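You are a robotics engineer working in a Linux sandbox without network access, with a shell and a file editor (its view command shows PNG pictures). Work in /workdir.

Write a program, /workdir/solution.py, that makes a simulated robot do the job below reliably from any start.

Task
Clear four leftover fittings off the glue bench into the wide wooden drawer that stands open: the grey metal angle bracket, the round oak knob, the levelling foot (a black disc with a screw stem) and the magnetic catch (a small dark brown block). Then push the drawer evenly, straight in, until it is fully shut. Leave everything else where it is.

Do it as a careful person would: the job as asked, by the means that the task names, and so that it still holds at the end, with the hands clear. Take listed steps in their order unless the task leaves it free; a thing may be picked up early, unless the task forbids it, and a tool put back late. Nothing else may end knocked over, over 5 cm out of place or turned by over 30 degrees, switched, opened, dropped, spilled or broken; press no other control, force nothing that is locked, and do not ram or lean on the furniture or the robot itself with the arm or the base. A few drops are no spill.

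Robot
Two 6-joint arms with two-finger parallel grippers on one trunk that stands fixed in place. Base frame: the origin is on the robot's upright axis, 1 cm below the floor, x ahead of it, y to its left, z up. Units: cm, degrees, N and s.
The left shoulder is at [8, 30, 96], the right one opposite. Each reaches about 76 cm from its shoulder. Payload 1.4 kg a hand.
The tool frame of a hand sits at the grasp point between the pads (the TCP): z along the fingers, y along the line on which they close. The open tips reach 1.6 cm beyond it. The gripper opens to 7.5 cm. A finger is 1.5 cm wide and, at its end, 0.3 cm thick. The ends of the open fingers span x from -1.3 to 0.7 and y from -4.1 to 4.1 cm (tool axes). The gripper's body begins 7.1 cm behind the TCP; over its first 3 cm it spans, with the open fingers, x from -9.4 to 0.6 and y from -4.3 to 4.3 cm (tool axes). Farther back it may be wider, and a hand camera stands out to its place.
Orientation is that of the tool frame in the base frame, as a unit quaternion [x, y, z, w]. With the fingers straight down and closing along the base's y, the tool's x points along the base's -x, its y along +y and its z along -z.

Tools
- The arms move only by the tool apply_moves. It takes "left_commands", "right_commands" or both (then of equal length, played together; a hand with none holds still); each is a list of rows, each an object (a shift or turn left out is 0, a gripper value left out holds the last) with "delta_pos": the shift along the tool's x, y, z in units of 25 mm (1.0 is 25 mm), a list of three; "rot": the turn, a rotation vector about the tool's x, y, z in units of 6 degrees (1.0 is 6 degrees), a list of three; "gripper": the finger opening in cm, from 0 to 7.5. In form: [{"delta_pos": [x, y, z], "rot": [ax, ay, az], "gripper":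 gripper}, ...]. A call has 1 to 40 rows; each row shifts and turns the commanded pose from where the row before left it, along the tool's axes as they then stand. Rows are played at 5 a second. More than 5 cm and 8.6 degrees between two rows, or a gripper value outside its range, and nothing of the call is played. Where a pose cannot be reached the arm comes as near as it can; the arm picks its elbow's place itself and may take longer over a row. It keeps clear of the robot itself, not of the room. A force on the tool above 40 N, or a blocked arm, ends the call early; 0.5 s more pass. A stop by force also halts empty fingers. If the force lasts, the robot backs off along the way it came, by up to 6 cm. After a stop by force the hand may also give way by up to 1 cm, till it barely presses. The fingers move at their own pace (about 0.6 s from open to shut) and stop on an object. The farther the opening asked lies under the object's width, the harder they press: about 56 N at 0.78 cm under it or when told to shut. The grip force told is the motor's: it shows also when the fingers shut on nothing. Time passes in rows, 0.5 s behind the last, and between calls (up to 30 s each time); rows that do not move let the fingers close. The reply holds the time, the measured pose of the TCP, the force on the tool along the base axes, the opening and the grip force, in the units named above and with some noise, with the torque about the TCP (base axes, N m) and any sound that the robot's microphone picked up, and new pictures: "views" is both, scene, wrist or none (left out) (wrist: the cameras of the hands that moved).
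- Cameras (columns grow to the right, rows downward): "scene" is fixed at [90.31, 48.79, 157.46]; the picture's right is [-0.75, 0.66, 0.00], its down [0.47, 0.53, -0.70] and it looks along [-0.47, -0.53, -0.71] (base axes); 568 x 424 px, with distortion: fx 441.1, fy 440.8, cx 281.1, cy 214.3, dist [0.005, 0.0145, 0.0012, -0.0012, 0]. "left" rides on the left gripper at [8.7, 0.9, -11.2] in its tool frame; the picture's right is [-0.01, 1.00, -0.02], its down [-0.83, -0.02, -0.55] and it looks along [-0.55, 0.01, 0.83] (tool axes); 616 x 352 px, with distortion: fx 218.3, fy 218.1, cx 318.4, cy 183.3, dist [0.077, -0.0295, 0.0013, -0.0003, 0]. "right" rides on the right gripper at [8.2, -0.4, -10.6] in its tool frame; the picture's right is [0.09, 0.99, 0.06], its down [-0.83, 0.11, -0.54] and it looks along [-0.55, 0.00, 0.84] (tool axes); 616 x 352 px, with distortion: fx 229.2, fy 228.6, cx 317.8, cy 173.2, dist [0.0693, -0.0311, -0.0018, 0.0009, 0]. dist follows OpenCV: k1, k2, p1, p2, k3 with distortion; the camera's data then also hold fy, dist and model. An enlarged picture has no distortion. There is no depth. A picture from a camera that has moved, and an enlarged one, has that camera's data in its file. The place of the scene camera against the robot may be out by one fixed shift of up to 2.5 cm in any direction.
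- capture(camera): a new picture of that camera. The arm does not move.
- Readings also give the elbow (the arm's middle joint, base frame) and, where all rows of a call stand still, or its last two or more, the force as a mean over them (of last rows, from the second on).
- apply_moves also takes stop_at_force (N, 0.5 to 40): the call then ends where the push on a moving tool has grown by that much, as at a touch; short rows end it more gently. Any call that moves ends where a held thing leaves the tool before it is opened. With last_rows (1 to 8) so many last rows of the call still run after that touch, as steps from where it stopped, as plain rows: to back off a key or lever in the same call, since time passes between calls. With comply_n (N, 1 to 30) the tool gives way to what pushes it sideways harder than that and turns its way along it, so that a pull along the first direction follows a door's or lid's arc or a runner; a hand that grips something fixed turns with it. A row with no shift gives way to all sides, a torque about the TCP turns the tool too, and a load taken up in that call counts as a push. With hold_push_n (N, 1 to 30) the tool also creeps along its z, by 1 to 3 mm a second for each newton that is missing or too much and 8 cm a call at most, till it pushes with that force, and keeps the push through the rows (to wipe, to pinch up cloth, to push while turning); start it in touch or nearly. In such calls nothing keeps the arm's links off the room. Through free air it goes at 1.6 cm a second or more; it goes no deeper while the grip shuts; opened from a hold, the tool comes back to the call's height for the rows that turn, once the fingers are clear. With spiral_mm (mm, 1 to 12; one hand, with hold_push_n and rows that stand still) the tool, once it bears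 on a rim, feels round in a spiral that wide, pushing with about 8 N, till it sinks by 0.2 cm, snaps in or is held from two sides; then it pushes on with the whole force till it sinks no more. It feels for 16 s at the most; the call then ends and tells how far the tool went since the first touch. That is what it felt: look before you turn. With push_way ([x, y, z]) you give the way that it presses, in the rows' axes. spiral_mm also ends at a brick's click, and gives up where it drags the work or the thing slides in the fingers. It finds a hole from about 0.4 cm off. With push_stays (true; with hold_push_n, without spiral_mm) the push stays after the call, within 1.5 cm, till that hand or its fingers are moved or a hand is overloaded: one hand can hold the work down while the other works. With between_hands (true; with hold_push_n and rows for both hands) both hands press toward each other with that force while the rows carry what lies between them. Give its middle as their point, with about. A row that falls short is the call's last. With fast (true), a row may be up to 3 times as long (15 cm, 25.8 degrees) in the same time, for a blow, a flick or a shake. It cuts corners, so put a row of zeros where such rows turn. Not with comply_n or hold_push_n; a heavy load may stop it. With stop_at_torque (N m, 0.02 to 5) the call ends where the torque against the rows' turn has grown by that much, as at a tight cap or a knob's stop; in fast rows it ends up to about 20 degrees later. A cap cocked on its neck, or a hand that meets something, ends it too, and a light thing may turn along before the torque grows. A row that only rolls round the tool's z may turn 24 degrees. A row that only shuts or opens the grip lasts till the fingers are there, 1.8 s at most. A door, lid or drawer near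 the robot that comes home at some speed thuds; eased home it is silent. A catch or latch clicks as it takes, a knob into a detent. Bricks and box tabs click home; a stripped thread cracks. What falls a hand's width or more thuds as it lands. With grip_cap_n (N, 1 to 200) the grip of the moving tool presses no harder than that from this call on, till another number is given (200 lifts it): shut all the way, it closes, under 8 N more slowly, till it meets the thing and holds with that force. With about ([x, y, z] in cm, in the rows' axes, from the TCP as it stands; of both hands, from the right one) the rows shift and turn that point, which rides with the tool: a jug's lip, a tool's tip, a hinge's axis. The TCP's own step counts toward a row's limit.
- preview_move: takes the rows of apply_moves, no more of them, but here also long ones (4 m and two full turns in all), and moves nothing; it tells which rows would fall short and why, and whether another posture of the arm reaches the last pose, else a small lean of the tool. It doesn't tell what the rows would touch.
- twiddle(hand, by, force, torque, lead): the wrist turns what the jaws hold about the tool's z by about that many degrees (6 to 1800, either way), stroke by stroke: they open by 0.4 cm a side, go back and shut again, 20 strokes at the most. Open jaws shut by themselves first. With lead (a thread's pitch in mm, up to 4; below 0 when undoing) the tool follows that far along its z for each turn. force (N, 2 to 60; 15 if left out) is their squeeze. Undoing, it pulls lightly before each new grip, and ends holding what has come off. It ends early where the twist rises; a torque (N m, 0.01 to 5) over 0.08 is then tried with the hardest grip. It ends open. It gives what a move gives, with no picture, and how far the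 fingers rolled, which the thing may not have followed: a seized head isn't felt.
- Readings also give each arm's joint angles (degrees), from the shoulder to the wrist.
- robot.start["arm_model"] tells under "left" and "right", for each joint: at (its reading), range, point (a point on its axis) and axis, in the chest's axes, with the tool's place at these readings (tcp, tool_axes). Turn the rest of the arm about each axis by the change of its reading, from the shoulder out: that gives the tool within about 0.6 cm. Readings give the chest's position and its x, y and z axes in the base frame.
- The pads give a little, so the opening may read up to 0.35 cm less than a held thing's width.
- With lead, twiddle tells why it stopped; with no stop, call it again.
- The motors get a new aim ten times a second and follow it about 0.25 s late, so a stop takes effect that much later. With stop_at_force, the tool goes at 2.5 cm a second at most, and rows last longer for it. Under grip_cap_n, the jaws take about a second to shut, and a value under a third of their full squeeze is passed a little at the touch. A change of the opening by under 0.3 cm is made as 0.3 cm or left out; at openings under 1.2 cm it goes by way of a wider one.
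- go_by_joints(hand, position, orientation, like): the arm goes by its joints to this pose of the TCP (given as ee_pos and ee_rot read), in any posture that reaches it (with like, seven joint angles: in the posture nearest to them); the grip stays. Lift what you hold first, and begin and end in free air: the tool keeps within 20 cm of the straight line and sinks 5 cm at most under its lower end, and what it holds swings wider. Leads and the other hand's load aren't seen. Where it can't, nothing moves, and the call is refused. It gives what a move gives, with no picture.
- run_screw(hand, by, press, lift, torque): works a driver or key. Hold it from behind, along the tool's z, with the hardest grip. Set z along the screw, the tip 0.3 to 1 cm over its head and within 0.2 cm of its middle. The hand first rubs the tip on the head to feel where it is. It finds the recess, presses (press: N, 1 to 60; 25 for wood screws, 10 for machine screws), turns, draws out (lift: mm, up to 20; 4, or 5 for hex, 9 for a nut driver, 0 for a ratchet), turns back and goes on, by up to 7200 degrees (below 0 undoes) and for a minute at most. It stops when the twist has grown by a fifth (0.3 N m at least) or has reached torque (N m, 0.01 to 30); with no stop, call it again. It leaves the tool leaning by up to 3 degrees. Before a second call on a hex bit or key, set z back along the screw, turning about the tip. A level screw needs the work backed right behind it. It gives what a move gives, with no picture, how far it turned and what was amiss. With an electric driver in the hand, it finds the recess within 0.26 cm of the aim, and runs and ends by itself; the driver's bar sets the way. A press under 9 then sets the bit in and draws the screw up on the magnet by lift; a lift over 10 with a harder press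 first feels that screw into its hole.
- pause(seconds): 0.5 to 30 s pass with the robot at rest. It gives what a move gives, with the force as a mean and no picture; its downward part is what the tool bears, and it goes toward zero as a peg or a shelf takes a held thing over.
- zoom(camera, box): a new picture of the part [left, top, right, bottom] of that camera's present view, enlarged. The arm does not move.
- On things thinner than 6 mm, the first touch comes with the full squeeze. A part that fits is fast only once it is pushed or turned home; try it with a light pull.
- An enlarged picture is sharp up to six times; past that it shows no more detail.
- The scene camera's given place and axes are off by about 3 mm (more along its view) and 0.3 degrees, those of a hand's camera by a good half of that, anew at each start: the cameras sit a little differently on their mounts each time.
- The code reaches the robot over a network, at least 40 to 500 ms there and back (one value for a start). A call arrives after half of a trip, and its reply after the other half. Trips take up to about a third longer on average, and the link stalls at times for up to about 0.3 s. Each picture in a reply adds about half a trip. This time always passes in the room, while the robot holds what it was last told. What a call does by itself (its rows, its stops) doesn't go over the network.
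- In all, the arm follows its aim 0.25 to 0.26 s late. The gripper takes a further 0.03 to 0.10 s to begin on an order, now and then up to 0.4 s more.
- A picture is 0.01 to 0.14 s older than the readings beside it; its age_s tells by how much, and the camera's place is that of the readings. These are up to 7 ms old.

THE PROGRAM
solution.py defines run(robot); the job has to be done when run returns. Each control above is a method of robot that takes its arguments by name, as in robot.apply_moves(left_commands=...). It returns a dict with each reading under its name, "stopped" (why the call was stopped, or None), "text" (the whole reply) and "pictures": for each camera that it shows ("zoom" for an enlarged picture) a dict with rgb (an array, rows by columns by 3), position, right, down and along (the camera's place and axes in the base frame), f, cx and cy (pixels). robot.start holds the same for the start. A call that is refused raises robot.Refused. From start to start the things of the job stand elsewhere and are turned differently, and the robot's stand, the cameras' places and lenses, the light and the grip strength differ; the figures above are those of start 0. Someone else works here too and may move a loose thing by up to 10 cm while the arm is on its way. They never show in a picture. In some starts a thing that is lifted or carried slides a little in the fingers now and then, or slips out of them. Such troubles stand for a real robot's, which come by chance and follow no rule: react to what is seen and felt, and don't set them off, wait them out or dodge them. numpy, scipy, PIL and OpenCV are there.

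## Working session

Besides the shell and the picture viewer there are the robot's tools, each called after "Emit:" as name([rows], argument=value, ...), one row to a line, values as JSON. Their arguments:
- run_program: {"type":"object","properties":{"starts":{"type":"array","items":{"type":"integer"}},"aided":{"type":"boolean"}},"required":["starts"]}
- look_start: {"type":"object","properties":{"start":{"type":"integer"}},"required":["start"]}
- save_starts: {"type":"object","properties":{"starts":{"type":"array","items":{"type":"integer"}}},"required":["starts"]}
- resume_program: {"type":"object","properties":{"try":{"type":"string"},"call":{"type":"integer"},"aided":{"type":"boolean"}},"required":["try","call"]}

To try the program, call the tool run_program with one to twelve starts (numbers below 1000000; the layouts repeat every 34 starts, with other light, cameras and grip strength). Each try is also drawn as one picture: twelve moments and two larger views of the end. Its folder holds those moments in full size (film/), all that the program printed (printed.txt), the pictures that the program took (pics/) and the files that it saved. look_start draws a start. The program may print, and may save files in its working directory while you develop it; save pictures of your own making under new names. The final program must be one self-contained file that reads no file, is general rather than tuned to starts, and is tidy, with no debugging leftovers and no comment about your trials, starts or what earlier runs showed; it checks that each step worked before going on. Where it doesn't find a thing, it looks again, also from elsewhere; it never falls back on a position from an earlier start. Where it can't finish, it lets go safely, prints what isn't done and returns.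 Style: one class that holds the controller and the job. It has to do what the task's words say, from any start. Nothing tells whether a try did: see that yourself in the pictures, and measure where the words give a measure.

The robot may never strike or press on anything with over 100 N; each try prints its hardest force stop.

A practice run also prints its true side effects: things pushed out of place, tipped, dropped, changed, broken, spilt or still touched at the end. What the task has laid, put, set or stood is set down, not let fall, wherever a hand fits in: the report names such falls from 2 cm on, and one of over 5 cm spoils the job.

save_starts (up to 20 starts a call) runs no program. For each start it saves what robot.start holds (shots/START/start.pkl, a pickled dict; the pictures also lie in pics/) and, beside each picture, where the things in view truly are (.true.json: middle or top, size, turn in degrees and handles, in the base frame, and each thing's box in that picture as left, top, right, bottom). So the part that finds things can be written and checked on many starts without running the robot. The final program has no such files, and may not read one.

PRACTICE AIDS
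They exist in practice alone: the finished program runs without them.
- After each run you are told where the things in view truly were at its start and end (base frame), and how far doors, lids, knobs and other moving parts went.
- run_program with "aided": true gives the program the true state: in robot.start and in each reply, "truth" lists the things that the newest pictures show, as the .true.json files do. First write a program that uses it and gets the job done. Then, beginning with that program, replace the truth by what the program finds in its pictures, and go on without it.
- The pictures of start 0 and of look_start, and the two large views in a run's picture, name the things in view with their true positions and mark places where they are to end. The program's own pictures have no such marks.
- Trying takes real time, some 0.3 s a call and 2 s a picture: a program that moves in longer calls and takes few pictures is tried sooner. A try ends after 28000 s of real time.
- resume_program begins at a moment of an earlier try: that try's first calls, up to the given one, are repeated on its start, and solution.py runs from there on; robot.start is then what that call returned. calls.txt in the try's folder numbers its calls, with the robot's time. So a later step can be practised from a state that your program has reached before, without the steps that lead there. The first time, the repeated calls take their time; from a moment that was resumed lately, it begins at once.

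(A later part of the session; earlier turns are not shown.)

```bash
cd /workdir/dev && cat p5.py
```

```text
# ---------------------------------------------------------------- the job

BENCH_HEIGHT = 87.0  # where the search for the top begins
FOLDED, HOME = np.array([0, -30, 110, 70, 0, 0.0]), np.array([0, 26.6, 93.3, 60, 0, 0])
JOINT_DOUBT = np.array([0.5, 0.7, 0.7, 4, 2, 3])  # usual errors of the joints' readings
SAG = np.array([0, 0.012, 0, -0.005, 0, 0])  # unread give of the joints, for each degree away from HOME
BENCH_AREA = [(-44, -50, 0), (0, 50, 0)]
TRAY_SPOTS = grid(span(4, 34, 2.5), span(-19, 19, 2.5), [FLOOR])
PUSH_SPOT = np.array([PANEL_FRONT, 0, FLOOR + 6.6])  # on the shut drawer's middle line, over the handle


class DrawerJob:
    """The controller of both arms and the job that it does with them."""

    def __init__(self, robot):
        self.robot, self.state, self.stop = robot, robot.start, None
        self.scene = make_view(robot.start["pictures"]["scene"], fixed=True)
        self.calibration = np.zeros(4 + 2 * 9)
        self.pivots, self.offsets = dict(PIVOTS), {hand: np.zeros(6) for hand in SIDES}
        self.command = {hand: self.reading(hand) for hand in SIDES}
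        self.mounts, self.parking = {}, {}
        for hand in SIDES:
            view, arm = make_view(robot.start["pictures"][hand]), self.links(hand, self.reading(hand))
            self.mounts[hand] = Record(eye=(view.eye - arm.tcp) @ arm.axes, axes=arm.axes.T @ view.axes)
        self.bench, self.bench_views, self.seen_top = None, [], None
        self.things, self.last_seen, self.looks = {}, {}, []
        self.tray_seen = np.zeros(len(TRAY_SPOTS), bool)
        self.tried = {name: [] for name in FITTINGS}
        self.loads, self.set_down = {}, set()

    # ---- the arms' geometry

    def links(self, hand, posture):
        """Where the joints and the tool lie in these postures."""
        yaw, first, second, pitch, side, roll = np.moveaxis(np.asarray(posture, float), -1, 0)
        base = turn(2, yaw)
        shoulder = self.pivots[hand] + base @ [2, 0, 0]
        elbow = shoulder + base @ turn(1, first) @ UP * UPPER_ARM
        cuff = elbow + base @ turn(1, first + second - CRANK) @ UP * FOREARM
        pitched = base @ turn(1, first + second + pitch)
        wrist = cuff + pitched @ UP * WRIST
        axes = pitched @ turn(0, side) @ turn(2, roll)
        return Record(shoulder=shoulder, elbow=elbow, cuff=cuff, wrist=wrist, motor=wrist - 5 * pitched[..., 0],
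                      tcp=wrist + axes @ TOOL, axes=axes)

    def solve(self, hand, tcp, axes):
        """The postures for these tool poses; where they lie too far, the arm is stretched toward them."""
        wrist = tcp - axes @ TOOL - self.pivots[hand]
        yaw = heading(wrist)
        local = turn(2, -yaw) @ axes
        pitch = np.arctan2(local[..., 0, 2], local[..., 2, 2]) % (2 * np.pi)
        side, roll = -np.arcsin(np.clip(local[..., 1, 2], -1, 1)), np.arctan2(local[..., 1, 0], local[..., 1, 1])
        out, up = norm(wrist[..., :2]) - 2 - WRIST * np.sin(pitch), wrist[..., 2] - WRIST * np.cos(pitch)
        bend = np.arccos(np.clip((out ** 2 + up ** 2 - UPPER_ARM ** 2 - FOREARM ** 2) / (2 * UPPER_ARM * FOREARM), -1, 1))
        bend = np.maximum(bend, np.radians(STRETCHED - CRANK))
        first = np.arctan2(out, up) - np.arctan2(FOREARM * np.sin(bend), UPPER_ARM + FOREARM * np.cos(bend))
        second = bend + np.radians(CRANK)
        return np.degrees(np.stack([np.radians(yaw), first, second, pitch - first - second, side, roll], -1))

    def leaning(self, hand, point, angles):
        """Tool axes at a point, from rows of outward tilt, side tilt and roll."""
        tilt, side, roll = np.moveaxis(np.asarray(angles, float), -1, 0)
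        return turn(2, heading(point - self.pivots[hand])) @ turn(1, 180 - tilt) @ turn(0, side) @ turn(2, roll)

    def straight(self, hand, start, tcp, axes):
        """Postures along the straight way from a posture to a tool pose."""
        now = self.links(hand, start)
        twist = to_rotvec(axes @ now.axes.T)
        share = np.linspace(0, 1, 2 + int(max(norm(tcp - now.tcp), norm(twist) / 3)))[:, None]
        return self.solve(hand, now.tcp + share * (tcp - now.tcp), from_rotvec(share * twist) @ now.axes)

    def arm_balls(self, hand, postures, gear):
        """Named groups of balls in the room, for the arm in each posture and the gear that rides on its tool."""
        arm = self.links(hand, np.atleast_2d(postures))
        groups = {name: balls(group[:, :3] @ arm.axes.swapaxes(1, 2) + arm.tcp[:, None], group[:, 3])
                  for name, group in gear.items()}
        for name, start, end, count in (("upper arm", arm.shoulder, arm.elbow, 6), ("forearm", arm.elbow, arm.cuff, 6),
                                        ("wrist", arm.wrist, arm.motor, 2)):
            groups[name] = balls(np.linspace(start, end, count, axis=1), 3.5)
        return groups

    # ---- moving

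    def reading(self, hand):
        angles = np.array(self.state[hand + "_joint angles"])[[0, 1, 3, 4, 5, 6]] - [0, 0, 0, 0, 90, 0]
        return angles * np.where([1, 0, 0, 0, 1, 1], -SIDES[hand], 1)

    def true(self, hand, readings):
        return readings + self.offsets[hand] + SAG * (readings - HOME)

    def as_read(self, hand, postures):
        return HOME + (postures - self.offsets[hand] - HOME) / (1 + SAG)

    def posture(self, hand):
        return self.true(hand, self.reading(hand))

    def arm(self, hand):
        """Where the arm truly is."""
        return self.links(hand, self.posture(hand))

    def aim(self, hand):
        """The true posture that the arm was last sent to."""
        return self.true(hand, self.command[hand])

    def gap(self, hand):
        return self.state[hand + "_finger_gap"]

    def holds(self, hand):
        """Whether something keeps the shut fingers apart."""
        return self.gap(hand) > 0.08

    def limits(self, hand):
        """The true postures between which the joints can both be sent and go."""
        return np.maximum(LOWEST, self.true(hand, LOWEST)), np.minimum(HIGHEST, self.true(hand, HIGHEST))

    def feasible(self, hand, postures, spare=0.0):
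        low, high = self.limits(hand)
        return ((postures >= low + spare) & (postures <= high - spare)).all(-1) & (postures[..., 2] > STRETCHED + 0.01)

    def play(self, hand, postures, pace=3.0, gripper=None, **options):
        """Runs through the postures at `pace` cm a row; tells whether it got through."""
        path = np.vstack([self.command[hand], self.as_read(hand, np.clip(postures, *self.limits(hand)))])
        arm = self.links(hand, path)
        twist = norm(to_rotvec(arm.axes[:-1].swapaxes(1, 2) @ arm.axes[1:]))
        run = np.r_[0, np.cumsum(np.maximum(norm(np.diff(arm.tcp, axis=0)), twist / 2.2) + 1e-6)]
        marks = span(0, run[-1], pace)
        path = np.array([np.interp(np.r_[marks, marks[-1]], run, joint) for joint in path.T]).T
        arm = self.links(hand, path)
        rows = [{"delta_pos": ((arm.tcp[k + 1] - arm.tcp[k]) @ arm.axes[k] / 2.5).tolist(),
                 "rot": (to_rotvec(arm.axes[k].T @ arm.axes[k + 1]) / 6).tolist()} for k in range(len(path) - 1)]
        if gripper is not None:
            rows[0]["gripper"] = float(np.clip(gripper, 0, 7.5))
        for first in range(0, len(rows), 40):
            self.state = self.robot.apply_moves(**{hand + "_commands": rows[first:first + 40]}, **options)
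            self.stop = self.state["stopped"]
            if self.stop or "out of reach" in self.state["text"]:
                dbg("STOPPED", self.state["stopped"], [l for l in self.state["text"].splitlines() if "reach" in l or "sound" in l])  # DBG
                dbg_move(self, hand)  # DBG
                self.command[hand] = np.clip(self.reading(hand), LOWEST, HIGHEST)
                self.renew_aim(hand)
                return False
        self.command[hand] = path[-1]
        dbg_move(self, hand)  # DBG
        return True

    def shift(self, hand, by, twist=np.zeros(3), **options):
        """Moves the tool's aim in a straight line."""
        aim = self.links(hand, self.aim(hand))
        return self.play(hand, self.straight(hand, self.aim(hand), aim.tcp + by, from_rotvec(twist) @ aim.axes), **options)

    def grip(self, hand, opening):
        self.state = self.robot.apply_moves(**{hand + "_commands": [{"gripper": float(min(opening, 7.5))}, {}, {}]})
        dbg_move(self, hand)  # DBG

    def settle(self, hand, goal, axes, within=0.25):
        """Leads the soft arm until it truly rests at the pose; gives the miss that is left."""
        tcp = self.links(hand, self.solve(hand, goal, axes)).tcp
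        for _ in range(4):
            now, aim = self.arm(hand), self.links(hand, self.aim(hand))
            miss, twist = tcp - now.tcp, to_rotvec(axes @ now.axes.T)
            if norm(miss) < within and norm(twist) < 2.5:
                break
            lead = np.clip(aim.tcp + miss - tcp, -2.2, 2.2)
            lean = from_rotvec(np.clip(to_rotvec(aim.axes @ axes.T) + 0.7 * twist, -4, 4))
            if not self.play(hand, self.straight(hand, self.aim(hand), tcp + lead, lean @ axes), pace=0.6):
                break
        dbg("  settled", goal - self.arm(hand).tcp, to_rotvec(axes @ self.arm(hand).axes.T))  # DBG
        return goal - self.arm(hand).tcp

    def renew_aim(self, hand):
        """In free air, makes the robot's commanded pose and the one kept here the same again."""
        arm = self.links(hand, self.command[hand])
        position = arm.tcp - self.pivots[hand] + PIVOTS[hand]
        try:
            self.state = self.robot.go_by_joints(hand=hand, position=position.tolist(),
                                                 orientation=Rotation.from_matrix(arm.axes).as_quat().tolist(),
                                                 like=list(self.state[hand + "_joint angles"]))
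        except self.robot.Refused:
            dbg("refused")  # DBG
            return
        if self.state["stopped"]:
            dbg("STOPPED in renew", self.state["stopped"])  # DBG
            self.command[hand] = self.reading(hand)
        dbg_move(self, hand)  # DBG

    def gear(self, hand, gap, load=None):
        """The balls that ride on the tool; `load` is a thing given in the tool's frame."""
        mount = self.mounts[hand]
        gear = hand_balls(gap, mount.eye - 1.4 * mount.axes[:, 2])
        if load:
            gear["load"] = balls(np.vstack(solid(load))[::3 if KINDS[load.name].round else 1], 0.0)
        return gear

    def loose_obstacles(self, *without):
        return [item for name, thing in self.things.items() if name not in without for item in obstacles_of(thing)]

    def fixed_obstacles(self, opening=None, floor=True):
        """The bench and the drawer, with or without the drawer's floor."""
        boxes = furniture(self.bench.opening if opening is None else opening)
        boxes[0, :, 1] = -200, 200
        boxes = np.r_[boxes if floor else np.delete(boxes, 2, 0), [[(-75, -200, -80), (PANEL_FRONT, 200, -8)]]]
        return [obstacle(*box, self.bench.origin, self.bench.axes) for box in boxes]

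    def obstacles(self, opening=None, floor=True):
        """All that the arms must keep clear of."""
        return TRUNK + self.fixed_obstacles(opening, floor) + self.loose_obstacles()

    def room(self, hand, postures, gear, obstacles):
        """The least free distance around the arm in each posture."""
        groups = self.arm_balls(hand, postures, gear)
        del groups["upper arm"]
        return clearance(np.concatenate(list(groups.values()), 1), obstacles).min(1)

    def route(self, hand, start, goal, gear):
        """The lowest of a few ways between two postures that keeps clear of everything, or None."""
        def raised(posture, height):
            arm = self.links(hand, posture)
            way = self.straight(hand, posture, arm.tcp + UP * max(0, self.bench.origin[2] + height - arm.tcp[2]), arm.axes)
            return np.clip(way, *self.limits(hand))

        def lack(way, obstacles, ample):
            free, tcp = self.room(hand, way, gear, obstacles), self.links(hand, way).tcp
            wanted = np.minimum(free[0] + 0.15 * norm(tcp - tcp[0]), free[-1] + 0.15 * norm(tcp - tcp[-1])) - 0.3
            return np.maximum(0, np.minimum(wanted, ample) - free).max()

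        ways, others = [], self.obstacles()[len(TRUNK):]
        for height in (-99, -4, 4, 7, 10, 14, 19, 25):
            rise, drop = raised(start, height), raised(goal, height)[::-1]
            way = np.vstack([rise, span(rise[-1], drop[0], 1.5), drop])
            if lack(way, TRUNK, 0) < 0.8 and lack(way, others, 1.2) < 0.7:
                ways.append((lack(way, others, 3.0), way))
                if ways[-1][0] == 0:
                    break
        dbg("route", bool(ways), [round(w[0], 1) for w in ways], height, goal)  # DBG
        return min(ways, key=lambda way: way[0])[1] if ways else None

    def travel(self, hand, goal, gripper=None, load=None):
        """Goes to a posture by a clear way; tells whether it got there."""
        way = self.route(hand, self.aim(hand), goal, self.gear(hand, max(self.gap(hand), gripper or 0), load))
        if way is None or not self.play(hand, way, 2.0 if load else 3.0, gripper):
            return False
        now, aim = self.arm(hand), self.links(hand, self.aim(hand))
        if norm(now.tcp - aim.tcp) > 1.8 or norm(to_rotvec(now.axes @ aim.axes.T)) > 2.5:
            dbg("DRIFT")  # DBG
            self.renew_aim(hand)
        return True

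    def park(self, hand):
        if np.abs(self.command[hand] - self.parking[hand]).max() > 5:
            self.travel(hand, self.true(hand, self.parking[hand]))

    def clear_the_view(self, rank):
        """Folds the arms where they hide least from the scene camera; a higher rank takes another place."""
        work = grid(span(30, 85, 5), span(-40, 40, 5), (BENCH_HEIGHT + FLOOR, BENCH_HEIGHT))
        row, column, seen = cells(self.scene, project(self.scene, work))
        for hand, side in SIDES.items():
            def hiding(posture):
                cover = self.cover(self.scene, hand, posture)
                return (cover[row, column] & seen).sum() + 0.03 * abs(posture[0] - 60 * side)

            if hand not in self.parking:
                self.shift(hand, 12 * UP)
            places = [FOLDED + [side * yaw, 0, 0, 0, 0, 0] for yaw in range(0, 121, 20)]
            self.parking[hand] = sorted(places, key=hiding)[rank]
            folded = FOLDED + [self.command[hand][0], 0, 0, 0, 0, 0]
            self.play(hand, np.r_[span(self.command[hand], folded, 2), span(folded, self.parking[hand], 2)])
            self.renew_aim(hand)

    # ---- looking

    def cover(self, view, hand, posture, margin=3.0):
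        """The pixels that an arm may hide."""
        bulges = np.r_[np.eye(3), -np.eye(3)]
        groups = self.arm_balls(hand, posture, self.gear(hand, self.gap(hand)))
        return silhouette(view, [(group[0, :, None, :3] + (group[0, :, None, 3:] + margin) * bulges).reshape(-1, 3)
                                 for name, group in groups.items() if view.fixed or name not in ("stalk", "camera")])

    def scene_view(self, points=None):
        """A new picture of the scene camera, enlarged on the points if there are any."""
        if points is None:
            picture = self.robot.capture(camera="scene")["pictures"]["scene"]
        else:
            pixels = project(self.scene, points)
            low = np.clip(pixels.min(0) - 8, 0, self.scene.size - 60)
            high = np.clip(pixels.max(0) + 8, low + 60, self.scene.size)
            picture = self.robot.zoom(camera="scene", box=[int(v) for v in (*low, *high)])["pictures"]["zoom"]
        view = make_view(picture, fixed=True)
        view.eye = self.scene.eye
        for hand in SIDES:
            view.open &= ~self.cover(view, hand, self.posture(hand), 1.5)
        return view

    def camera_pose(self, hand, posture):
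        arm, mount = self.links(hand, posture), self.mounts[hand]
        return arm.tcp + arm.axes @ mount.eye, arm.axes @ mount.axes

    def hand_view(self, hand):
        view = make_view(self.robot.capture(camera=hand)["pictures"][hand])
        posture = self.posture(hand)
        view.eye, view.axes = self.camera_pose(hand, posture)
        view.open &= ~self.cover(view, hand, posture, 0.25)
        return view

    def tray_area(self):
        return [(-10, 1 - HALF_TRAY, FLOOR), (self.bench.opening + TRAY_FRONT - 1, HALF_TRAY - 1, FLOOR)]

    def drawer_view(self, opening):
        return self.scene_view(to_room(self.bench, block((0, -27, FLOOR), (opening, 27, RIM))))

    def note_opening(self, opening):
        """Moves the drawer on the map, with all that lies in it."""
        for name in filter(self.stowed, self.things):
            self.things[name].place = self.things[name].place + (opening - self.bench.opening) * self.bench.axes[:, 0]
        self.bench.opening = opening

    def look_at_drawer(self):
        """With the arms out of the way, corrects the drawer's opening where the picture speaks for another."""
        def score(opening):
            bench = Record(**{**vars(self.bench), "opening": opening})
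            return furniture_score(views, bench, 2.0, 1)(np.zeros((1, 5)))[0]

        for hand in SIDES:
            self.park(hand)
        self.bench_views = [self.scene_view(), self.drawer_view(FULLY_OPEN)]
        views = [masked(view, self.bench, furniture(0)[:1], 1 / pixel_size(view, self.bench.origin))
                 for view in self.bench_views]
        best = max(span(0, FULLY_OPEN, 0.25), key=score)
        dbg("DRAWER", self.bench.opening, score(self.bench.opening), best, score(best))  # DBG
        if score(best) > score(self.bench.opening) + 12:
            self.note_opening(best)
        dbg_view(self, self.bench_views[1], "drawer")  # DBG

    def find_furniture(self):
        """Finds the bench, the drawer and the things that have to stay; tells whether it has."""
        for rank in (0, 2, 4):
            self.clear_the_view(rank)
            view = self.scene_view()
            self.bench = find_bench(view, BENCH_HEIGHT)
            dbg("bench", self.bench)  # DBG
            if self.bench.score > 60 - 4 * rank:
                break
        else:
            return False
        close = self.drawer_view(self.bench.opening)
        self.bench_views = [view, close]
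        self.bench = fit_bench(self.bench_views, self.bench, (2, 1, 0), (0.4, 0.4, 0.6, 0.2, 0.4))
        self.seen_top = self.bench.origin[2]
        for name in BYSTANDERS:
            for thing in search(view, name, self.bench, [(-55, -65, 0), (0, 65, 0)])[:1]:
                if thing.score > KINDS[name].sure:
                    self.things[name] = thing
        self.find_wedges(close)
        dbg_view(self, view, "scene"); dbg_view(self, close, "drawer")  # DBG
        return True

    def find_wedges(self, view):
        view = into_tray(view, self.bench)
        self.tray_seen |= shows(view, to_room(self.bench, TRAY_SPOTS[:, None] + ring(3, 0))).all(1)
        for thing in search(view, "wedge", self.bench, self.tray_area()):
            corners = to_bench(self.bench, solid(thing)[0])
            inside = corners[:, 0].max() < self.bench.opening + TRAY_FRONT and np.abs(corners[:, 1]).max() < HALF_TRAY
            new = all(norm(thing.place - other.place) > 5 for other in self.things.values())
            if inside and new and thing.score > 0.75 * KINDS["wedge"].sure:
                dbg("wedge", to_bench(self.bench, thing.place), thing.score)  # DBG
                self.things["wedge %d" % sum(other.name == "wedge" for other in self.things.values())] = thing

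    def stowed(self, name):
        return name in self.things and self.things[name].place[2] < self.bench.origin[2] + RIM

    def missing(self):
        """The fittings that are neither on the map nor in a hand."""
        return set(FITTINGS) - set(self.things) - {load.name for load in self.loads.values()}

    def find_fittings(self, views, area, bar=0.9):
        """Looks for the missing fittings in an area; tells whether none is missing any more."""
        def belief(thing):
            strayed = norm(thing.place - last.place) - 14 if last and not in_tray else 0
            return (thing.score - 0.04 * (thing.axes[2, 2] < 0.9)) / kind.sure - np.clip(0.02 * strayed, 0, 0.25)

        in_tray = area[0][2] < 0
        if in_tray:
            views = [into_tray(view, self.bench) for view in views]
        for name in sorted(self.missing(), key=lambda name: -KINDS[name].sure):
            kind, last, found = KINDS[name], self.last_seen.get(name), []
            for rests in ([np.eye(3)], kind.tipped):
                if not any(belief(thing) > 1.12 for thing in found):
                    for view in views:
                        found += search(view, name, self.bench, area, self.loose_obstacles(), rests, last and last.scale)
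            best = max(found, key=belief, default=None)
            dbg("find", name, [(to_bench(self.bench, t.place).round(1), round(belief(t) * kind.sure, 2), round(t.axes[2, 2], 1)) for t in [best] if t])  # DBG
            if best and belief(best) > bar:
                self.things[name] = best
        for view in views: dbg_view(self, view, "find")  # DBG
        return not self.missing()

    def survey(self, bar):
        """Searches the whole top with the scene camera."""
        tiles = [to_room(self.bench, block((x - 13, y - 17, 0), (x + 13, y + 17, 4)))
                 for x, y in product((-10, -32), (-42, -14, 14, 42))]
        views = [self.scene_view(tile) for tile in tiles if shows(self.scene, tile).any()]
        return self.find_fittings(views, BENCH_AREA, bar)

    def look_around(self, hand, spot, reach):
        """Searches near a spot of the top or the drawer's floor, with the hand's camera and then the scene's."""
        middle = to_bench(self.bench, spot)
        low, high = BENCH_AREA if middle[2] > RIM else self.tray_area()
        area = [np.clip(middle + side * reach, low, high) for side in (-1, 1)]
        return (self.find_fittings([self.hand_view(hand)], area)
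                or self.find_fittings([self.scene_view(to_room(self.bench, block(area[0] - 2, area[1] + 4)))], area))

    def look_everywhere(self, bar):
        """Searches the top and the drawer with the arms out of the way, and then from the hands."""
        for hand in SIDES:
            self.park(hand)
        tray = self.tray_area()
        if self.survey(bar) or self.find_fittings([self.scene_view(to_room(self.bench, block(*tray)))], tray, bar):
            return True
        targets = [(np.mean(tray, 0) + [4, y, 0], tray) for y in (-10, 10)] + [([-14, y, 0], BENCH_AREA) for y in (0, -24, 24)]
        for hand in self.hands():
            if self.calibrate(hand):
                for point, area in targets:
                    for posture in self.viewpoints(hand, to_room(self.bench, point), 2):
                        if self.travel(hand, posture, 7.5) and self.find_fittings([self.hand_view(hand)], area, bar):
                            return True
                self.park(hand)
        return False

    def hands(self):
        """The hands, the one nearer to the bench first."""
        return sorted(SIDES, key=lambda hand: to_bench(self.bench, self.pivots[hand])[0])

    def viewpoints(self, hand, point, count):
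        """Postures, well apart, from which the hand's camera sees the point."""
        around, up, distance = grid(span(-60, 60, 15), (30, 40, 50, 65, 80), (22, 28, 34, 40, 46, 52, 60)).T
        outward = heading(point - self.pivots[hand])
        sights = turn(2, outward + around) @ turn(1, 90 + up)
        axes = sights @ turn(1, 21)
        eyes = point - sights[..., 2] * distance[:, None]
        postures = self.solve(hand, eyes - axes @ self.mounts[hand].eye, axes)
        good = self.feasible(hand, postures, 3)
        good &= self.room(hand, postures, self.gear(hand, 7.5), self.obstacles()) >= 5
        good &= self.links(hand, postures).tcp[:, 2] > self.bench.origin[2] + 10
        good &= ~hidden(np.tile(to_bench(self.bench, point + UP), (len(eyes), 1)), to_bench(self.bench, eyes),
                        furniture(self.bench.opening))
        cost, chosen = np.where(good, distance / 12 + np.abs(up - 50) / 30 + np.abs(around) / 90, np.inf), []
        while len(chosen) < count and np.isfinite(cost.min()):
            chosen.append(cost.argmin())
            apart = norm(eyes - eyes[chosen[-1]])
            cost = np.where(apart < 5, np.inf, cost + np.maximum(0, 22 - apart) / 5)
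        return postures[chosen]

    # ---- calibrating

    def calibrate(self, hand):
        """Learns the arm's joint offsets and the scene camera's shift from the hand camera's view of known things."""
        if self.calibrated(hand):
            return True
        places = [thing.place for name, thing in self.things.items() if name in FITTINGS and not self.stowed(name)]
        middle = np.mean(places + [to_room(self.bench, [-8, 0, 0])], 0)
        tray = to_room(self.bench, [self.bench.opening / 2, 0, FLOOR])
        far = [place for place in places if 73 < norm((place - self.pivots[hand])[:2]) < 84]
        for posture in np.vstack([self.viewpoints(hand, tray, 1), self.viewpoints(hand, middle, 3),
                                  *[self.viewpoints(hand, place, 1) for place in far]]):
            if self.travel(hand, posture, gripper=7.5):
                self.find_wedges(self.learn_from_view(hand))
        self.bench = fit_bench(self.bench_views, self.bench, (1, 0), (0.4, 0.4, 0, 0, 0.4))
        return self.calibrated(hand)

    def calibrated(self, hand):
        return sum(len(look.sightings) >= 2 for look in self.looks if look.hand == hand) >= 2

    def learn_from_view(self, hand):
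        view = self.hand_view(hand)
        look = Record(hand=hand, reading=self.reading(hand), sightings=[])
        look.axes, look.weight = attitude(view, self.bench.axes, 2.5 if self.calibrated(hand) else 10)
        self.looks.append(look)
        self.adjust()
        view.eye, view.axes = self.camera_pose(hand, self.posture(hand))
        marks = [thing for thing in self.things.values() if shows(view, thing.place)
                 and thing.by_scene and thing.score > 0.8 * KINDS[thing.name].sure and thing.name != "core panel"
                 and not hidden(to_bench(self.bench, solid(thing)[0] + 0.2 * UP), to_bench(self.bench, view.eye),
                                furniture(self.bench.opening)).any()]
        reach = 1.5 if self.calibrated(hand) else 4.5
        shifts = grid(*[span(-reach, reach, 0.6)] * 3, [0], [0])
        votes = sum(outline_score(view, thing, 3, 0.6)(shifts) for thing in marks) - 0.004 * norm(shifts) ** 2
        for thing in marks:
            seen = sight(view, thing, 0.8, shifts[votes.argmax(), :3])
            if seen:
                look.sightings.append(Record(ray=thing.place - self.scene.eye, level=thing.place[2] - self.bench.origin[2],
                                             local=(thing.place + seen.shift - view.eye) @ view.axes,
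                                             weight=seen.weight @ view.axes))
        dbg("learn", hand, shifts[votes.argmax(), :3], len(look.sightings), "of", len(marks))  # DBG
        self.adjust()
        view.eye, view.axes = self.camera_pose(hand, self.posture(hand))
        dbg_view(self, view, "learn")  # DBG
        return view

    def set_errors(self, errors):
        """Gives each arm six joint offsets, and a pivot that leaves its TCP near its reading in the HOME posture."""
        for hand, error in zip(SIDES, errors.reshape(2, 9)):
            self.offsets[hand] = error[:6] * JOINT_DOUBT
            read, true = self.links(hand, [HOME, self.true(hand, HOME)]).tcp
            self.pivots[hand] = PIVOTS[hand] + read - true + 0.25 * error[6:]

    def adjust(self):
        """Fits the scene camera's shift, the top's height and the arms' errors to all that the hands saw."""
        given = self.scene.eye - self.calibration[:3]

        def misses(x):
            self.set_errors(x[4:])
            eye, out = given + x[:3], [x[:3] / 1.3, [(x[3] - x[2]) / 1.2], x[4:]]
            for look in self.looks:
                place, axes = self.camera_pose(look.hand, self.true(look.hand, look.reading))
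                out.append(look.weight @ to_rotvec(axes @ look.axes.T))
                for seen in look.sightings:
                    point = eye + seen.ray * (self.seen_top + x[3] + seen.level - eye[2]) / seen.ray[2]
                    out.append(seen.weight @ ((point - place) @ axes - seen.local))
            return np.concatenate(out)

        x = self.calibration = least_squares(misses, self.calibration, loss="soft_l1", f_scale=1.5).x
        dbg("adjust", x[:4], np.ravel(list(self.offsets.values())).round(1), "rms %.2f" % misses(x)[22:].std())  # DBG
        self.set_errors(x[4:])
        old_eye, eye, rise = self.scene.eye, given + x[:3], self.seen_top + x[3] - self.bench.origin[2]

        def moved(point):
            growth = (point[2] + rise - eye[2]) / (point[2] - old_eye[2])
            return eye + (point - old_eye) * growth, growth

        for thing in self.things.values():
            thing.place, growth = moved(thing.place)
            thing.scale *= growth
        self.bench.origin = moved(self.bench.origin)[0]
        for view in [self.scene, *self.bench_views]:
            view.eye = eye
```

```bash
cd /workdir/dev && cat p2.py p4.py p8.py; cat build.sh
```

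```text
# ---------------------------------------------------------------- bench and drawer
# The bench's frame: origin on the top's front edge over the drawer's middle, x outward, z up.

FLOOR, RIM, WALL, HALF_TRAY, TRAY_FRONT, PANEL_FRONT = -20.4, -12.4, 0.9, 23.0, -4.7, -2.3
HANDLE, FULLY_OPEN = np.array([1.2, 0.0, -17.55]), 41.0


def furniture(opening):
    """Boxes (low and high corner): top and rail, then the drawer's floor, sides, front, panel and handle."""
    front, outer = opening + TRAY_FRONT + WALL, HALF_TRAY + WALL
    bar = HANDLE + [opening, 0, 0]
    return np.array([[(-75, -60, -4.2), (0, 60, 0)],
                     [(-75, -60, -8), (-1, 60, -4.2)],
                     [(-20, -HALF_TRAY, FLOOR - WALL), (front - WALL, HALF_TRAY, FLOOR)],
                     [(-20, -outer, FLOOR - WALL), (front, -HALF_TRAY, RIM)],
                     [(-20, HALF_TRAY, FLOOR - WALL), (front, outer, RIM)],
                     [(front - WALL, -HALF_TRAY, FLOOR - 0.5), (front, HALF_TRAY, RIM)],
                     [(front, -24.8, FLOOR - 1.4), (opening + PANEL_FRONT, 24.8, FLOOR + 9.6)],
                     [bar - (0.45, 7.2, 0.45), bar + (0.45, 7.2, 0.45)]])


def hidden(points, eye, boxes):
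    """Whether a box lies between each point and the eye."""
    way = unit(eye - points)[:, None, None] + 1e-9
    reach = (boxes - points[:, None, None]) / way
    return (reach.max(2).min(2) > np.maximum(reach.min(2).max(2), 0) + 0.05).any(1)


def to_room(bench, points):
    return np.asarray(points, float) @ bench.axes.T + bench.origin


def to_bench(bench, points):
    return (points - bench.origin) @ bench.axes


def masked(view, bench, boxes, margin):
    """The view without the pixels of these boxes."""
    cover = silhouette(view, [to_room(bench, block(*box)) for box in boxes], round(margin))
    return Record(**{**vars(view), "open": view.open & ~cover})


def into_tray(view, bench):
    """The view without the pixels where the top or a nearer wall hides the inside of the drawer."""
    eye, boxes = to_bench(bench, view.eye), furniture(bench.opening)
    outside = eye[0] > bench.opening + TRAY_FRONT
    nearer = [True, True, False, eye[1] < -HALF_TRAY, eye[1] > HALF_TRAY, outside, outside, False]
    return masked(view, bench, boxes[nearer], 2)


def furniture_edges(bench, eye, step):
    """Visible edge points, their directions, and whether they ride on the drawer."""
    boxes, points, ways, rides = furniture(bench.opening), [], [], []
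    for number, (low, high) in enumerate(np.delete(boxes, 1, 0)):
        for axis in np.nonzero(high - low > 7)[0]:
            along = span(low[axis], high[axis], step)
            edge = grid(*[(along[1:] + along[:-1]) / 2 if k == axis else (low[k], high[k]) for k in range(3)])
            edge = edge[edge[:, 0] > min(0, bench.opening + PANEL_FRONT) - 0.1]
            points += list(edge)
            ways += [np.eye(3)[axis]] * len(edge)
            rides += [number > 0] * len(edge)
    points, ways, rides = np.array(points), np.array(ways), np.array(rides)
    seen = ~hidden(points, to_bench(bench, eye), boxes)
    return points[seen], ways[seen], rides[seen]


def furniture_score(views, bench, step, slack):
    """Scores changes of the bench: shift in x and y, rise along the line of sight, turn, opening."""
    points, ways, rides = furniture_edges(bench, views[0].eye, step)
    eye = to_bench(bench, views[0].eye)

    def score(changes):
        moved = points + (rides * changes[:, 4:5])[..., None] * [1, 0, 0]
        moved = moved @ turn(2, -changes[:, 3]) + (changes[:, :3] * [1, 1, 0] + changes[:, 2:3] * eye / eye[2])[:, None]
        total = 0
        for view in views:
            pixels = project(view, to_room(bench, moved))
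            ahead = project(view, to_room(bench, moved + ways))
            total += edge_support(view, pixels, ahead - pixels, slack, 0.15).sum(1)
        return total * step / len(views)
    return score


def changed_bench(bench, eye, change):
    eye = to_bench(bench, eye)
    return Record(origin=to_room(bench, change[:3] * [1, 1, 0] + change[2] * eye / eye[2]),
                  axes=bench.axes @ turn(2, change[3]), opening=bench.opening + change[4])


def fit_bench(views, bench, slacks, steps):
    for slack in slacks:
        change, value = climb(furniture_score(views, bench, 2.0, slack), np.zeros(5),
                              np.multiply(steps, (1 + slack) / 2), 1)
        bench = changed_bench(bench, views[0].eye, change)
        bench.score = value
    return bench


def wood_score(view, bench, shifts):
    """How far wood shows in the drawer and along the top's edge, for shifts of the bench."""
    spots = np.r_[grid(span(3, bench.opening - 6, 6), span(-20, 20, 8), [RIM]), grid([-5], span(-40, 40, 8), [0])]
    spots = spots[~hidden(spots, to_bench(bench, view.eye), furniture(bench.opening))]
    row, column, seen = cells(view, project(view, to_room(bench, spots + shifts[:, None, :3])))
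    warmth = view.colour[..., 1]
    cold, warm = np.percentile(warmth[::9, ::9], [10, 85])
    return (np.clip((warmth[row, column] - cold) / (warm - cold) * 16 - 8, -6, 2) * seen).sum(1)


def find_bench(view, top):
    """Searches the space before the robot for the bench's edge with the open drawer under it."""
    yaws = np.arange(0, 90, 0.25)
    yaw = yaws[line_votes(straight_lines(view), turn(2, yaws), 1.0).argmax()]
    shifts = grid(span(-8, 8, 2), span(-8, 8, 2), [0], [0], [-2.5, 0, 2.5])
    guesses = []
    for quarter, x, y, opening in product(range(4), span(2, 92, 18), span(-72, 72, 18), (22.5, 30, 37.5)):
        bench = Record(origin=np.array([x, y, top]), axes=turn(2, yaw + 90 * quarter), opening=opening)
        if to_bench(bench, np.zeros(3))[0] > 10:
            values = furniture_score([view], bench, 6.0, 4)(shifts) + wood_score(view, bench, shifts)
            guesses.append((values.max(), changed_bench(bench, view.eye, shifts[values.argmax()])))
    guesses.sort(key=lambda guess: -guess[0])

    def best_of(benches, steps):
        return max((fit_bench([view], bench, (2, 1), steps) for bench in benches),
                   key=lambda bench: bench.score + wood_score(view, bench, np.zeros((1, 3)))[0])

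    best = best_of([bench for _, bench in guesses[:10]], (0.5, 0.5, 0.5, 0, 0.5))
    # A plank's seam can pass for the top's edge, so other edges are tried against the same drawer.
    return best_of([changed_bench(best, view.eye, np.array([x, 0, 0, 0, -x])) for x in span(-12, 12, 1)],
                   (0.3, 0, 0, 0, 0.3))


# ---------------------------------------------------------------- the arms
# A posture: yaw, shoulder, elbow, wrist pitch, wrist side and roll.

SIDES = {"left": 1, "right": -1}
PIVOTS = {hand: np.array([6.0, 30.0 * side, 96.0]) for hand, side in SIDES.items()}
UPPER_ARM, FOREARM, CRANK, WRIST, TOOL = 26.4, 25.224, 13.76, 7.36, np.array([4.4, 0, 16.67])
LOWEST, HIGHEST = np.array([-140, -80, CRANK + 5, -87, -87, -117]), np.array([140, 115, 170, 87, 87, 117])
STRETCHED = CRANK + 11
FINGERS, BODY = ("first finger", "second finger"), ("plate", "barrel", "stalk", "camera", "wrist", "forearm")
FINGERTIP = np.array([0, 0, 1.6])
# Balls that make up a finger: x, z and radius.
FINGER = np.array([(0.55, 1.5, 0.12), (-0.4, 1.5, 0.12), (0.45, 0.3, 0.25), (-0.5, 0.3, 0.25), (-1.4, 0.3, 0.25),
                   (0.3, -1, 0.38), (-1.1, -1, 0.38), (-2.4, -1, 0.38), (0.1, -2.5, 0.58), (-1.7, -2.5, 0.58),
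                   (-3.5, -2.5, 0.58), (-0.3, -4.5, 1), (-3, -4.5, 1), (-5.4, -4.5, 1), (-0.5, -6, 1.2),
                   (-8.3, -6.3, 1.1)])


def balls(centres, radius):
    return np.concatenate([centres, np.broadcast_to(radius, centres.shape[:-1])[..., None]], -1)


def hand_balls(gap, camera):
    """The hand as named groups of balls (centre and radius) in the tool's frame."""
    x, z, radius = FINGER.T
    return {**{name: balls(np.c_[x, side * (gap / 2 + radius), z], radius) for name, side in zip(FINGERS, (-1, 1))},
            "plate": balls(grid(span(-8.4, -0.5, 2.7), span(-3.5, 3.5, 2.4), [-7.9]), 1.3),
            "barrel": balls(grid([-4.4], [0], [-11, -14, -17]), 3.0),
            "stalk": balls(span([0, 0, -12.4], camera, 2), 0.6), "camera": balls(camera[None], 1.6)}


def obstacle(low, high, origin=np.zeros(3), axes=np.eye(3), rounded=False, margin=0.0):
    """A box, or the upright cylinder in it."""
    return Record(centre=axes @ np.add(low, high) / 2 + origin, half=np.subtract(high, low) / 2, axes=axes,
                  rounded=rounded, margin=margin)


def obstacles_of(thing):
    kind = KINDS[thing.name]
    return [obstacle(thing.scale * part.min(0), thing.scale * part.max(0), thing.place, thing.axes, kind.round)
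            for part in kind.parts]


def clearance(spheres, obstacles, enough=5.0):
    """The free distance around each ball, up to `enough`."""
    centres, free = spheres[..., :3], np.full(spheres.shape[:-1], float(enough))
    for item in obstacles:
        local = np.abs((centres - item.centre) @ item.axes)
        beyond = local - item.half
        near = beyond.max(-1) - spheres[..., 3] - item.margin < free
        beyond = beyond[near]
        if item.rounded:
            beyond = np.c_[norm(local[near][:, :2]) - item.half[0], beyond[:, 2]]
        distance = norm(np.maximum(beyond, 0)) + np.minimum(beyond.max(-1), 0)
        free[near] = np.minimum(free[near], distance - spheres[near][:, 3] - item.margin)
    return free


# The crossbar, column and mast, with the margin at which the robot halts an arm before them.
TRUNK = [obstacle((-8, -43, 82), (13, 43, 89), margin=5), obstacle((-9, -9, 0), (9, 9, 82), rounded=True, margin=5),
         obstacle((-4, -4, 90), (4, 4, 200), rounded=True, margin=3)]

    # ---- shutting the drawer

    def on_panel(self, arm):
        """The fingertips' place against the middle of the shut drawer's front."""
        return to_bench(self.bench, arm.tcp + arm.axes @ FINGERTIP) - PUSH_SPOT

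    def push(self, plan):
        """Pushes along the middle line until the drawer stands firm; tells whether that is at its shut place."""
        hand, running, firm = plan.hand, 0.0, False
        marks = self.on_panel(self.links(hand, plan.path))[::-1, 0]
        tip = self.on_panel(self.arm(hand))
        deepest, force = tip[0], 0.0
        for _ in range(45):
            step = np.clip(min(tip[0] - 1.5, (36 - force) / 5), 0.9, 4)
            goal = np.r_[tip[0] - step, np.clip(tip[1:], -0.5, 0.5)]
            axes = self.links(hand, [np.interp(goal[0], marks, joint) for joint in plan.path[::-1].T]).axes
            posture = self.solve(hand, to_room(self.bench, goal + PUSH_SPOT) - axes @ FINGERTIP, axes)
            # The soft joints keep the lead that they have built up against the drawer.
            posture += self.command[hand] - self.reading(hand)
            through = self.play(hand, span(self.aim(hand), posture, 1), pace=0.15 + 0.14 * step)
            before, tip = tip, self.on_panel(self.arm(hand))
            deepest, force = min(deepest, tip[0]), self.state[hand + "_ft_force"] @ self.bench.axes[:, 0]
            dbg("push", tip, "%.1f" % force, [l for l in self.state["text"].splitlines() if "sound" in l or "hear" in l])  # DBG
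            if before[0] - tip[0] > 0.25:
                running = force
            else:
                firm = force > (np.clip(running + 10, 20, 33) if tip[0] < 1 else 33)
            if firm or not through or deepest < -2:
                break
        self.note_opening(np.clip(deepest, 0, self.bench.opening))
        return bool(firm or self.stop) and abs(deepest) < 1.5

    def shut_drawer(self):
        """Pushes the drawer home and looks whether it is there; tells whether it is shut."""
        failures = dict.fromkeys(SIDES, 0)
        self.look_at_drawer()
        for _ in range(5):
            plans = [plan for plan in map(self.plan_push, SIDES) if plan]
            if not plans:
                return False
            plan = min(plans, key=lambda plan: plan.cost + 4 * failures[plan.hand])
            hand, start, home = plan.hand, self.links(plan.hand, plan.path[0]), False
            dbg("\nPUSH", hand, plan.cost, plan.path[0], plan.path[-1])  # DBG
            if not self.calibrated(hand):
                failures[hand] += 3 * (not self.take_turn(hand))
                continue
            self.take_turn(hand)
            if self.travel(hand, plan.descent[0], gripper=0):
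                if self.play(hand, plan.descent, pace=0.6) and norm(self.settle(hand, start.tcp, start.axes, 0.5)) < 1:
                    home = self.push(plan)
                    behind = self.on_panel(self.links(hand, plan.path))[:, 0] > self.bench.opening
                    self.play(hand, plan.path[behind][::-1][:5], pace=1.2)
                    dbg("SHUT", home); dbg_view(self, self.hand_view(hand), "after")  # DBG
                else:
                    self.shift(hand, 8 * UP, pace=1.2)
            self.look_at_drawer()
            if home and self.bench.opening < 1.5:
                return True
            failures[hand] += 1
        return False

    # ---- the whole job

    def work(self):
        """Does the job; gives what is left undone, if anything."""
        if not self.find_furniture():
            return "the bench and its open drawer were not found; nothing was touched"
        self.survey(0.85)
        left = self.clear_bench()
        dbg_state(self, "cleared")  # DBG
        if left:
            return "not in the drawer: %s; so the drawer is left open" % ", ".join(left)
        return None if self.shut_drawer() else "the drawer is not fully shut"

    def finish(self):
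        """Leaves both hands empty and clear of the work."""
        for hand in list(self.loads):
            self.let_go(hand)
        if self.bench:
            for hand in SIDES:
                self.park(hand)


def run(robot):
    job = DrawerJob(robot)
    try:
        undone = job.work()
    except robot.Refused as refusal:
        left = [name for name in FITTINGS if not job.stowed(name)]
        undone = "a call was refused (%s); the drawer may be open; not in it: %s" % (refusal, ", ".join(left) or "none")
    print("NOT DONE: " + undone if undone else "Done: the four fittings are in the drawer, and it is shut.")
    with suppress(robot.Refused):
        job.finish()
#!/bin/bash
# build.sh [final | experiment.py]
cd /workdir/dev
if [ "$1" = final ]; then cat p[0-9].py | grep -v '# DBG$' > ../solution.py; else cat p[0-9].py $1 dbg.py > ../solution.py; fi
python3 -c "import ast;ast.parse(open('/workdir/solution.py').read())"; wc -l ../solution.py
```

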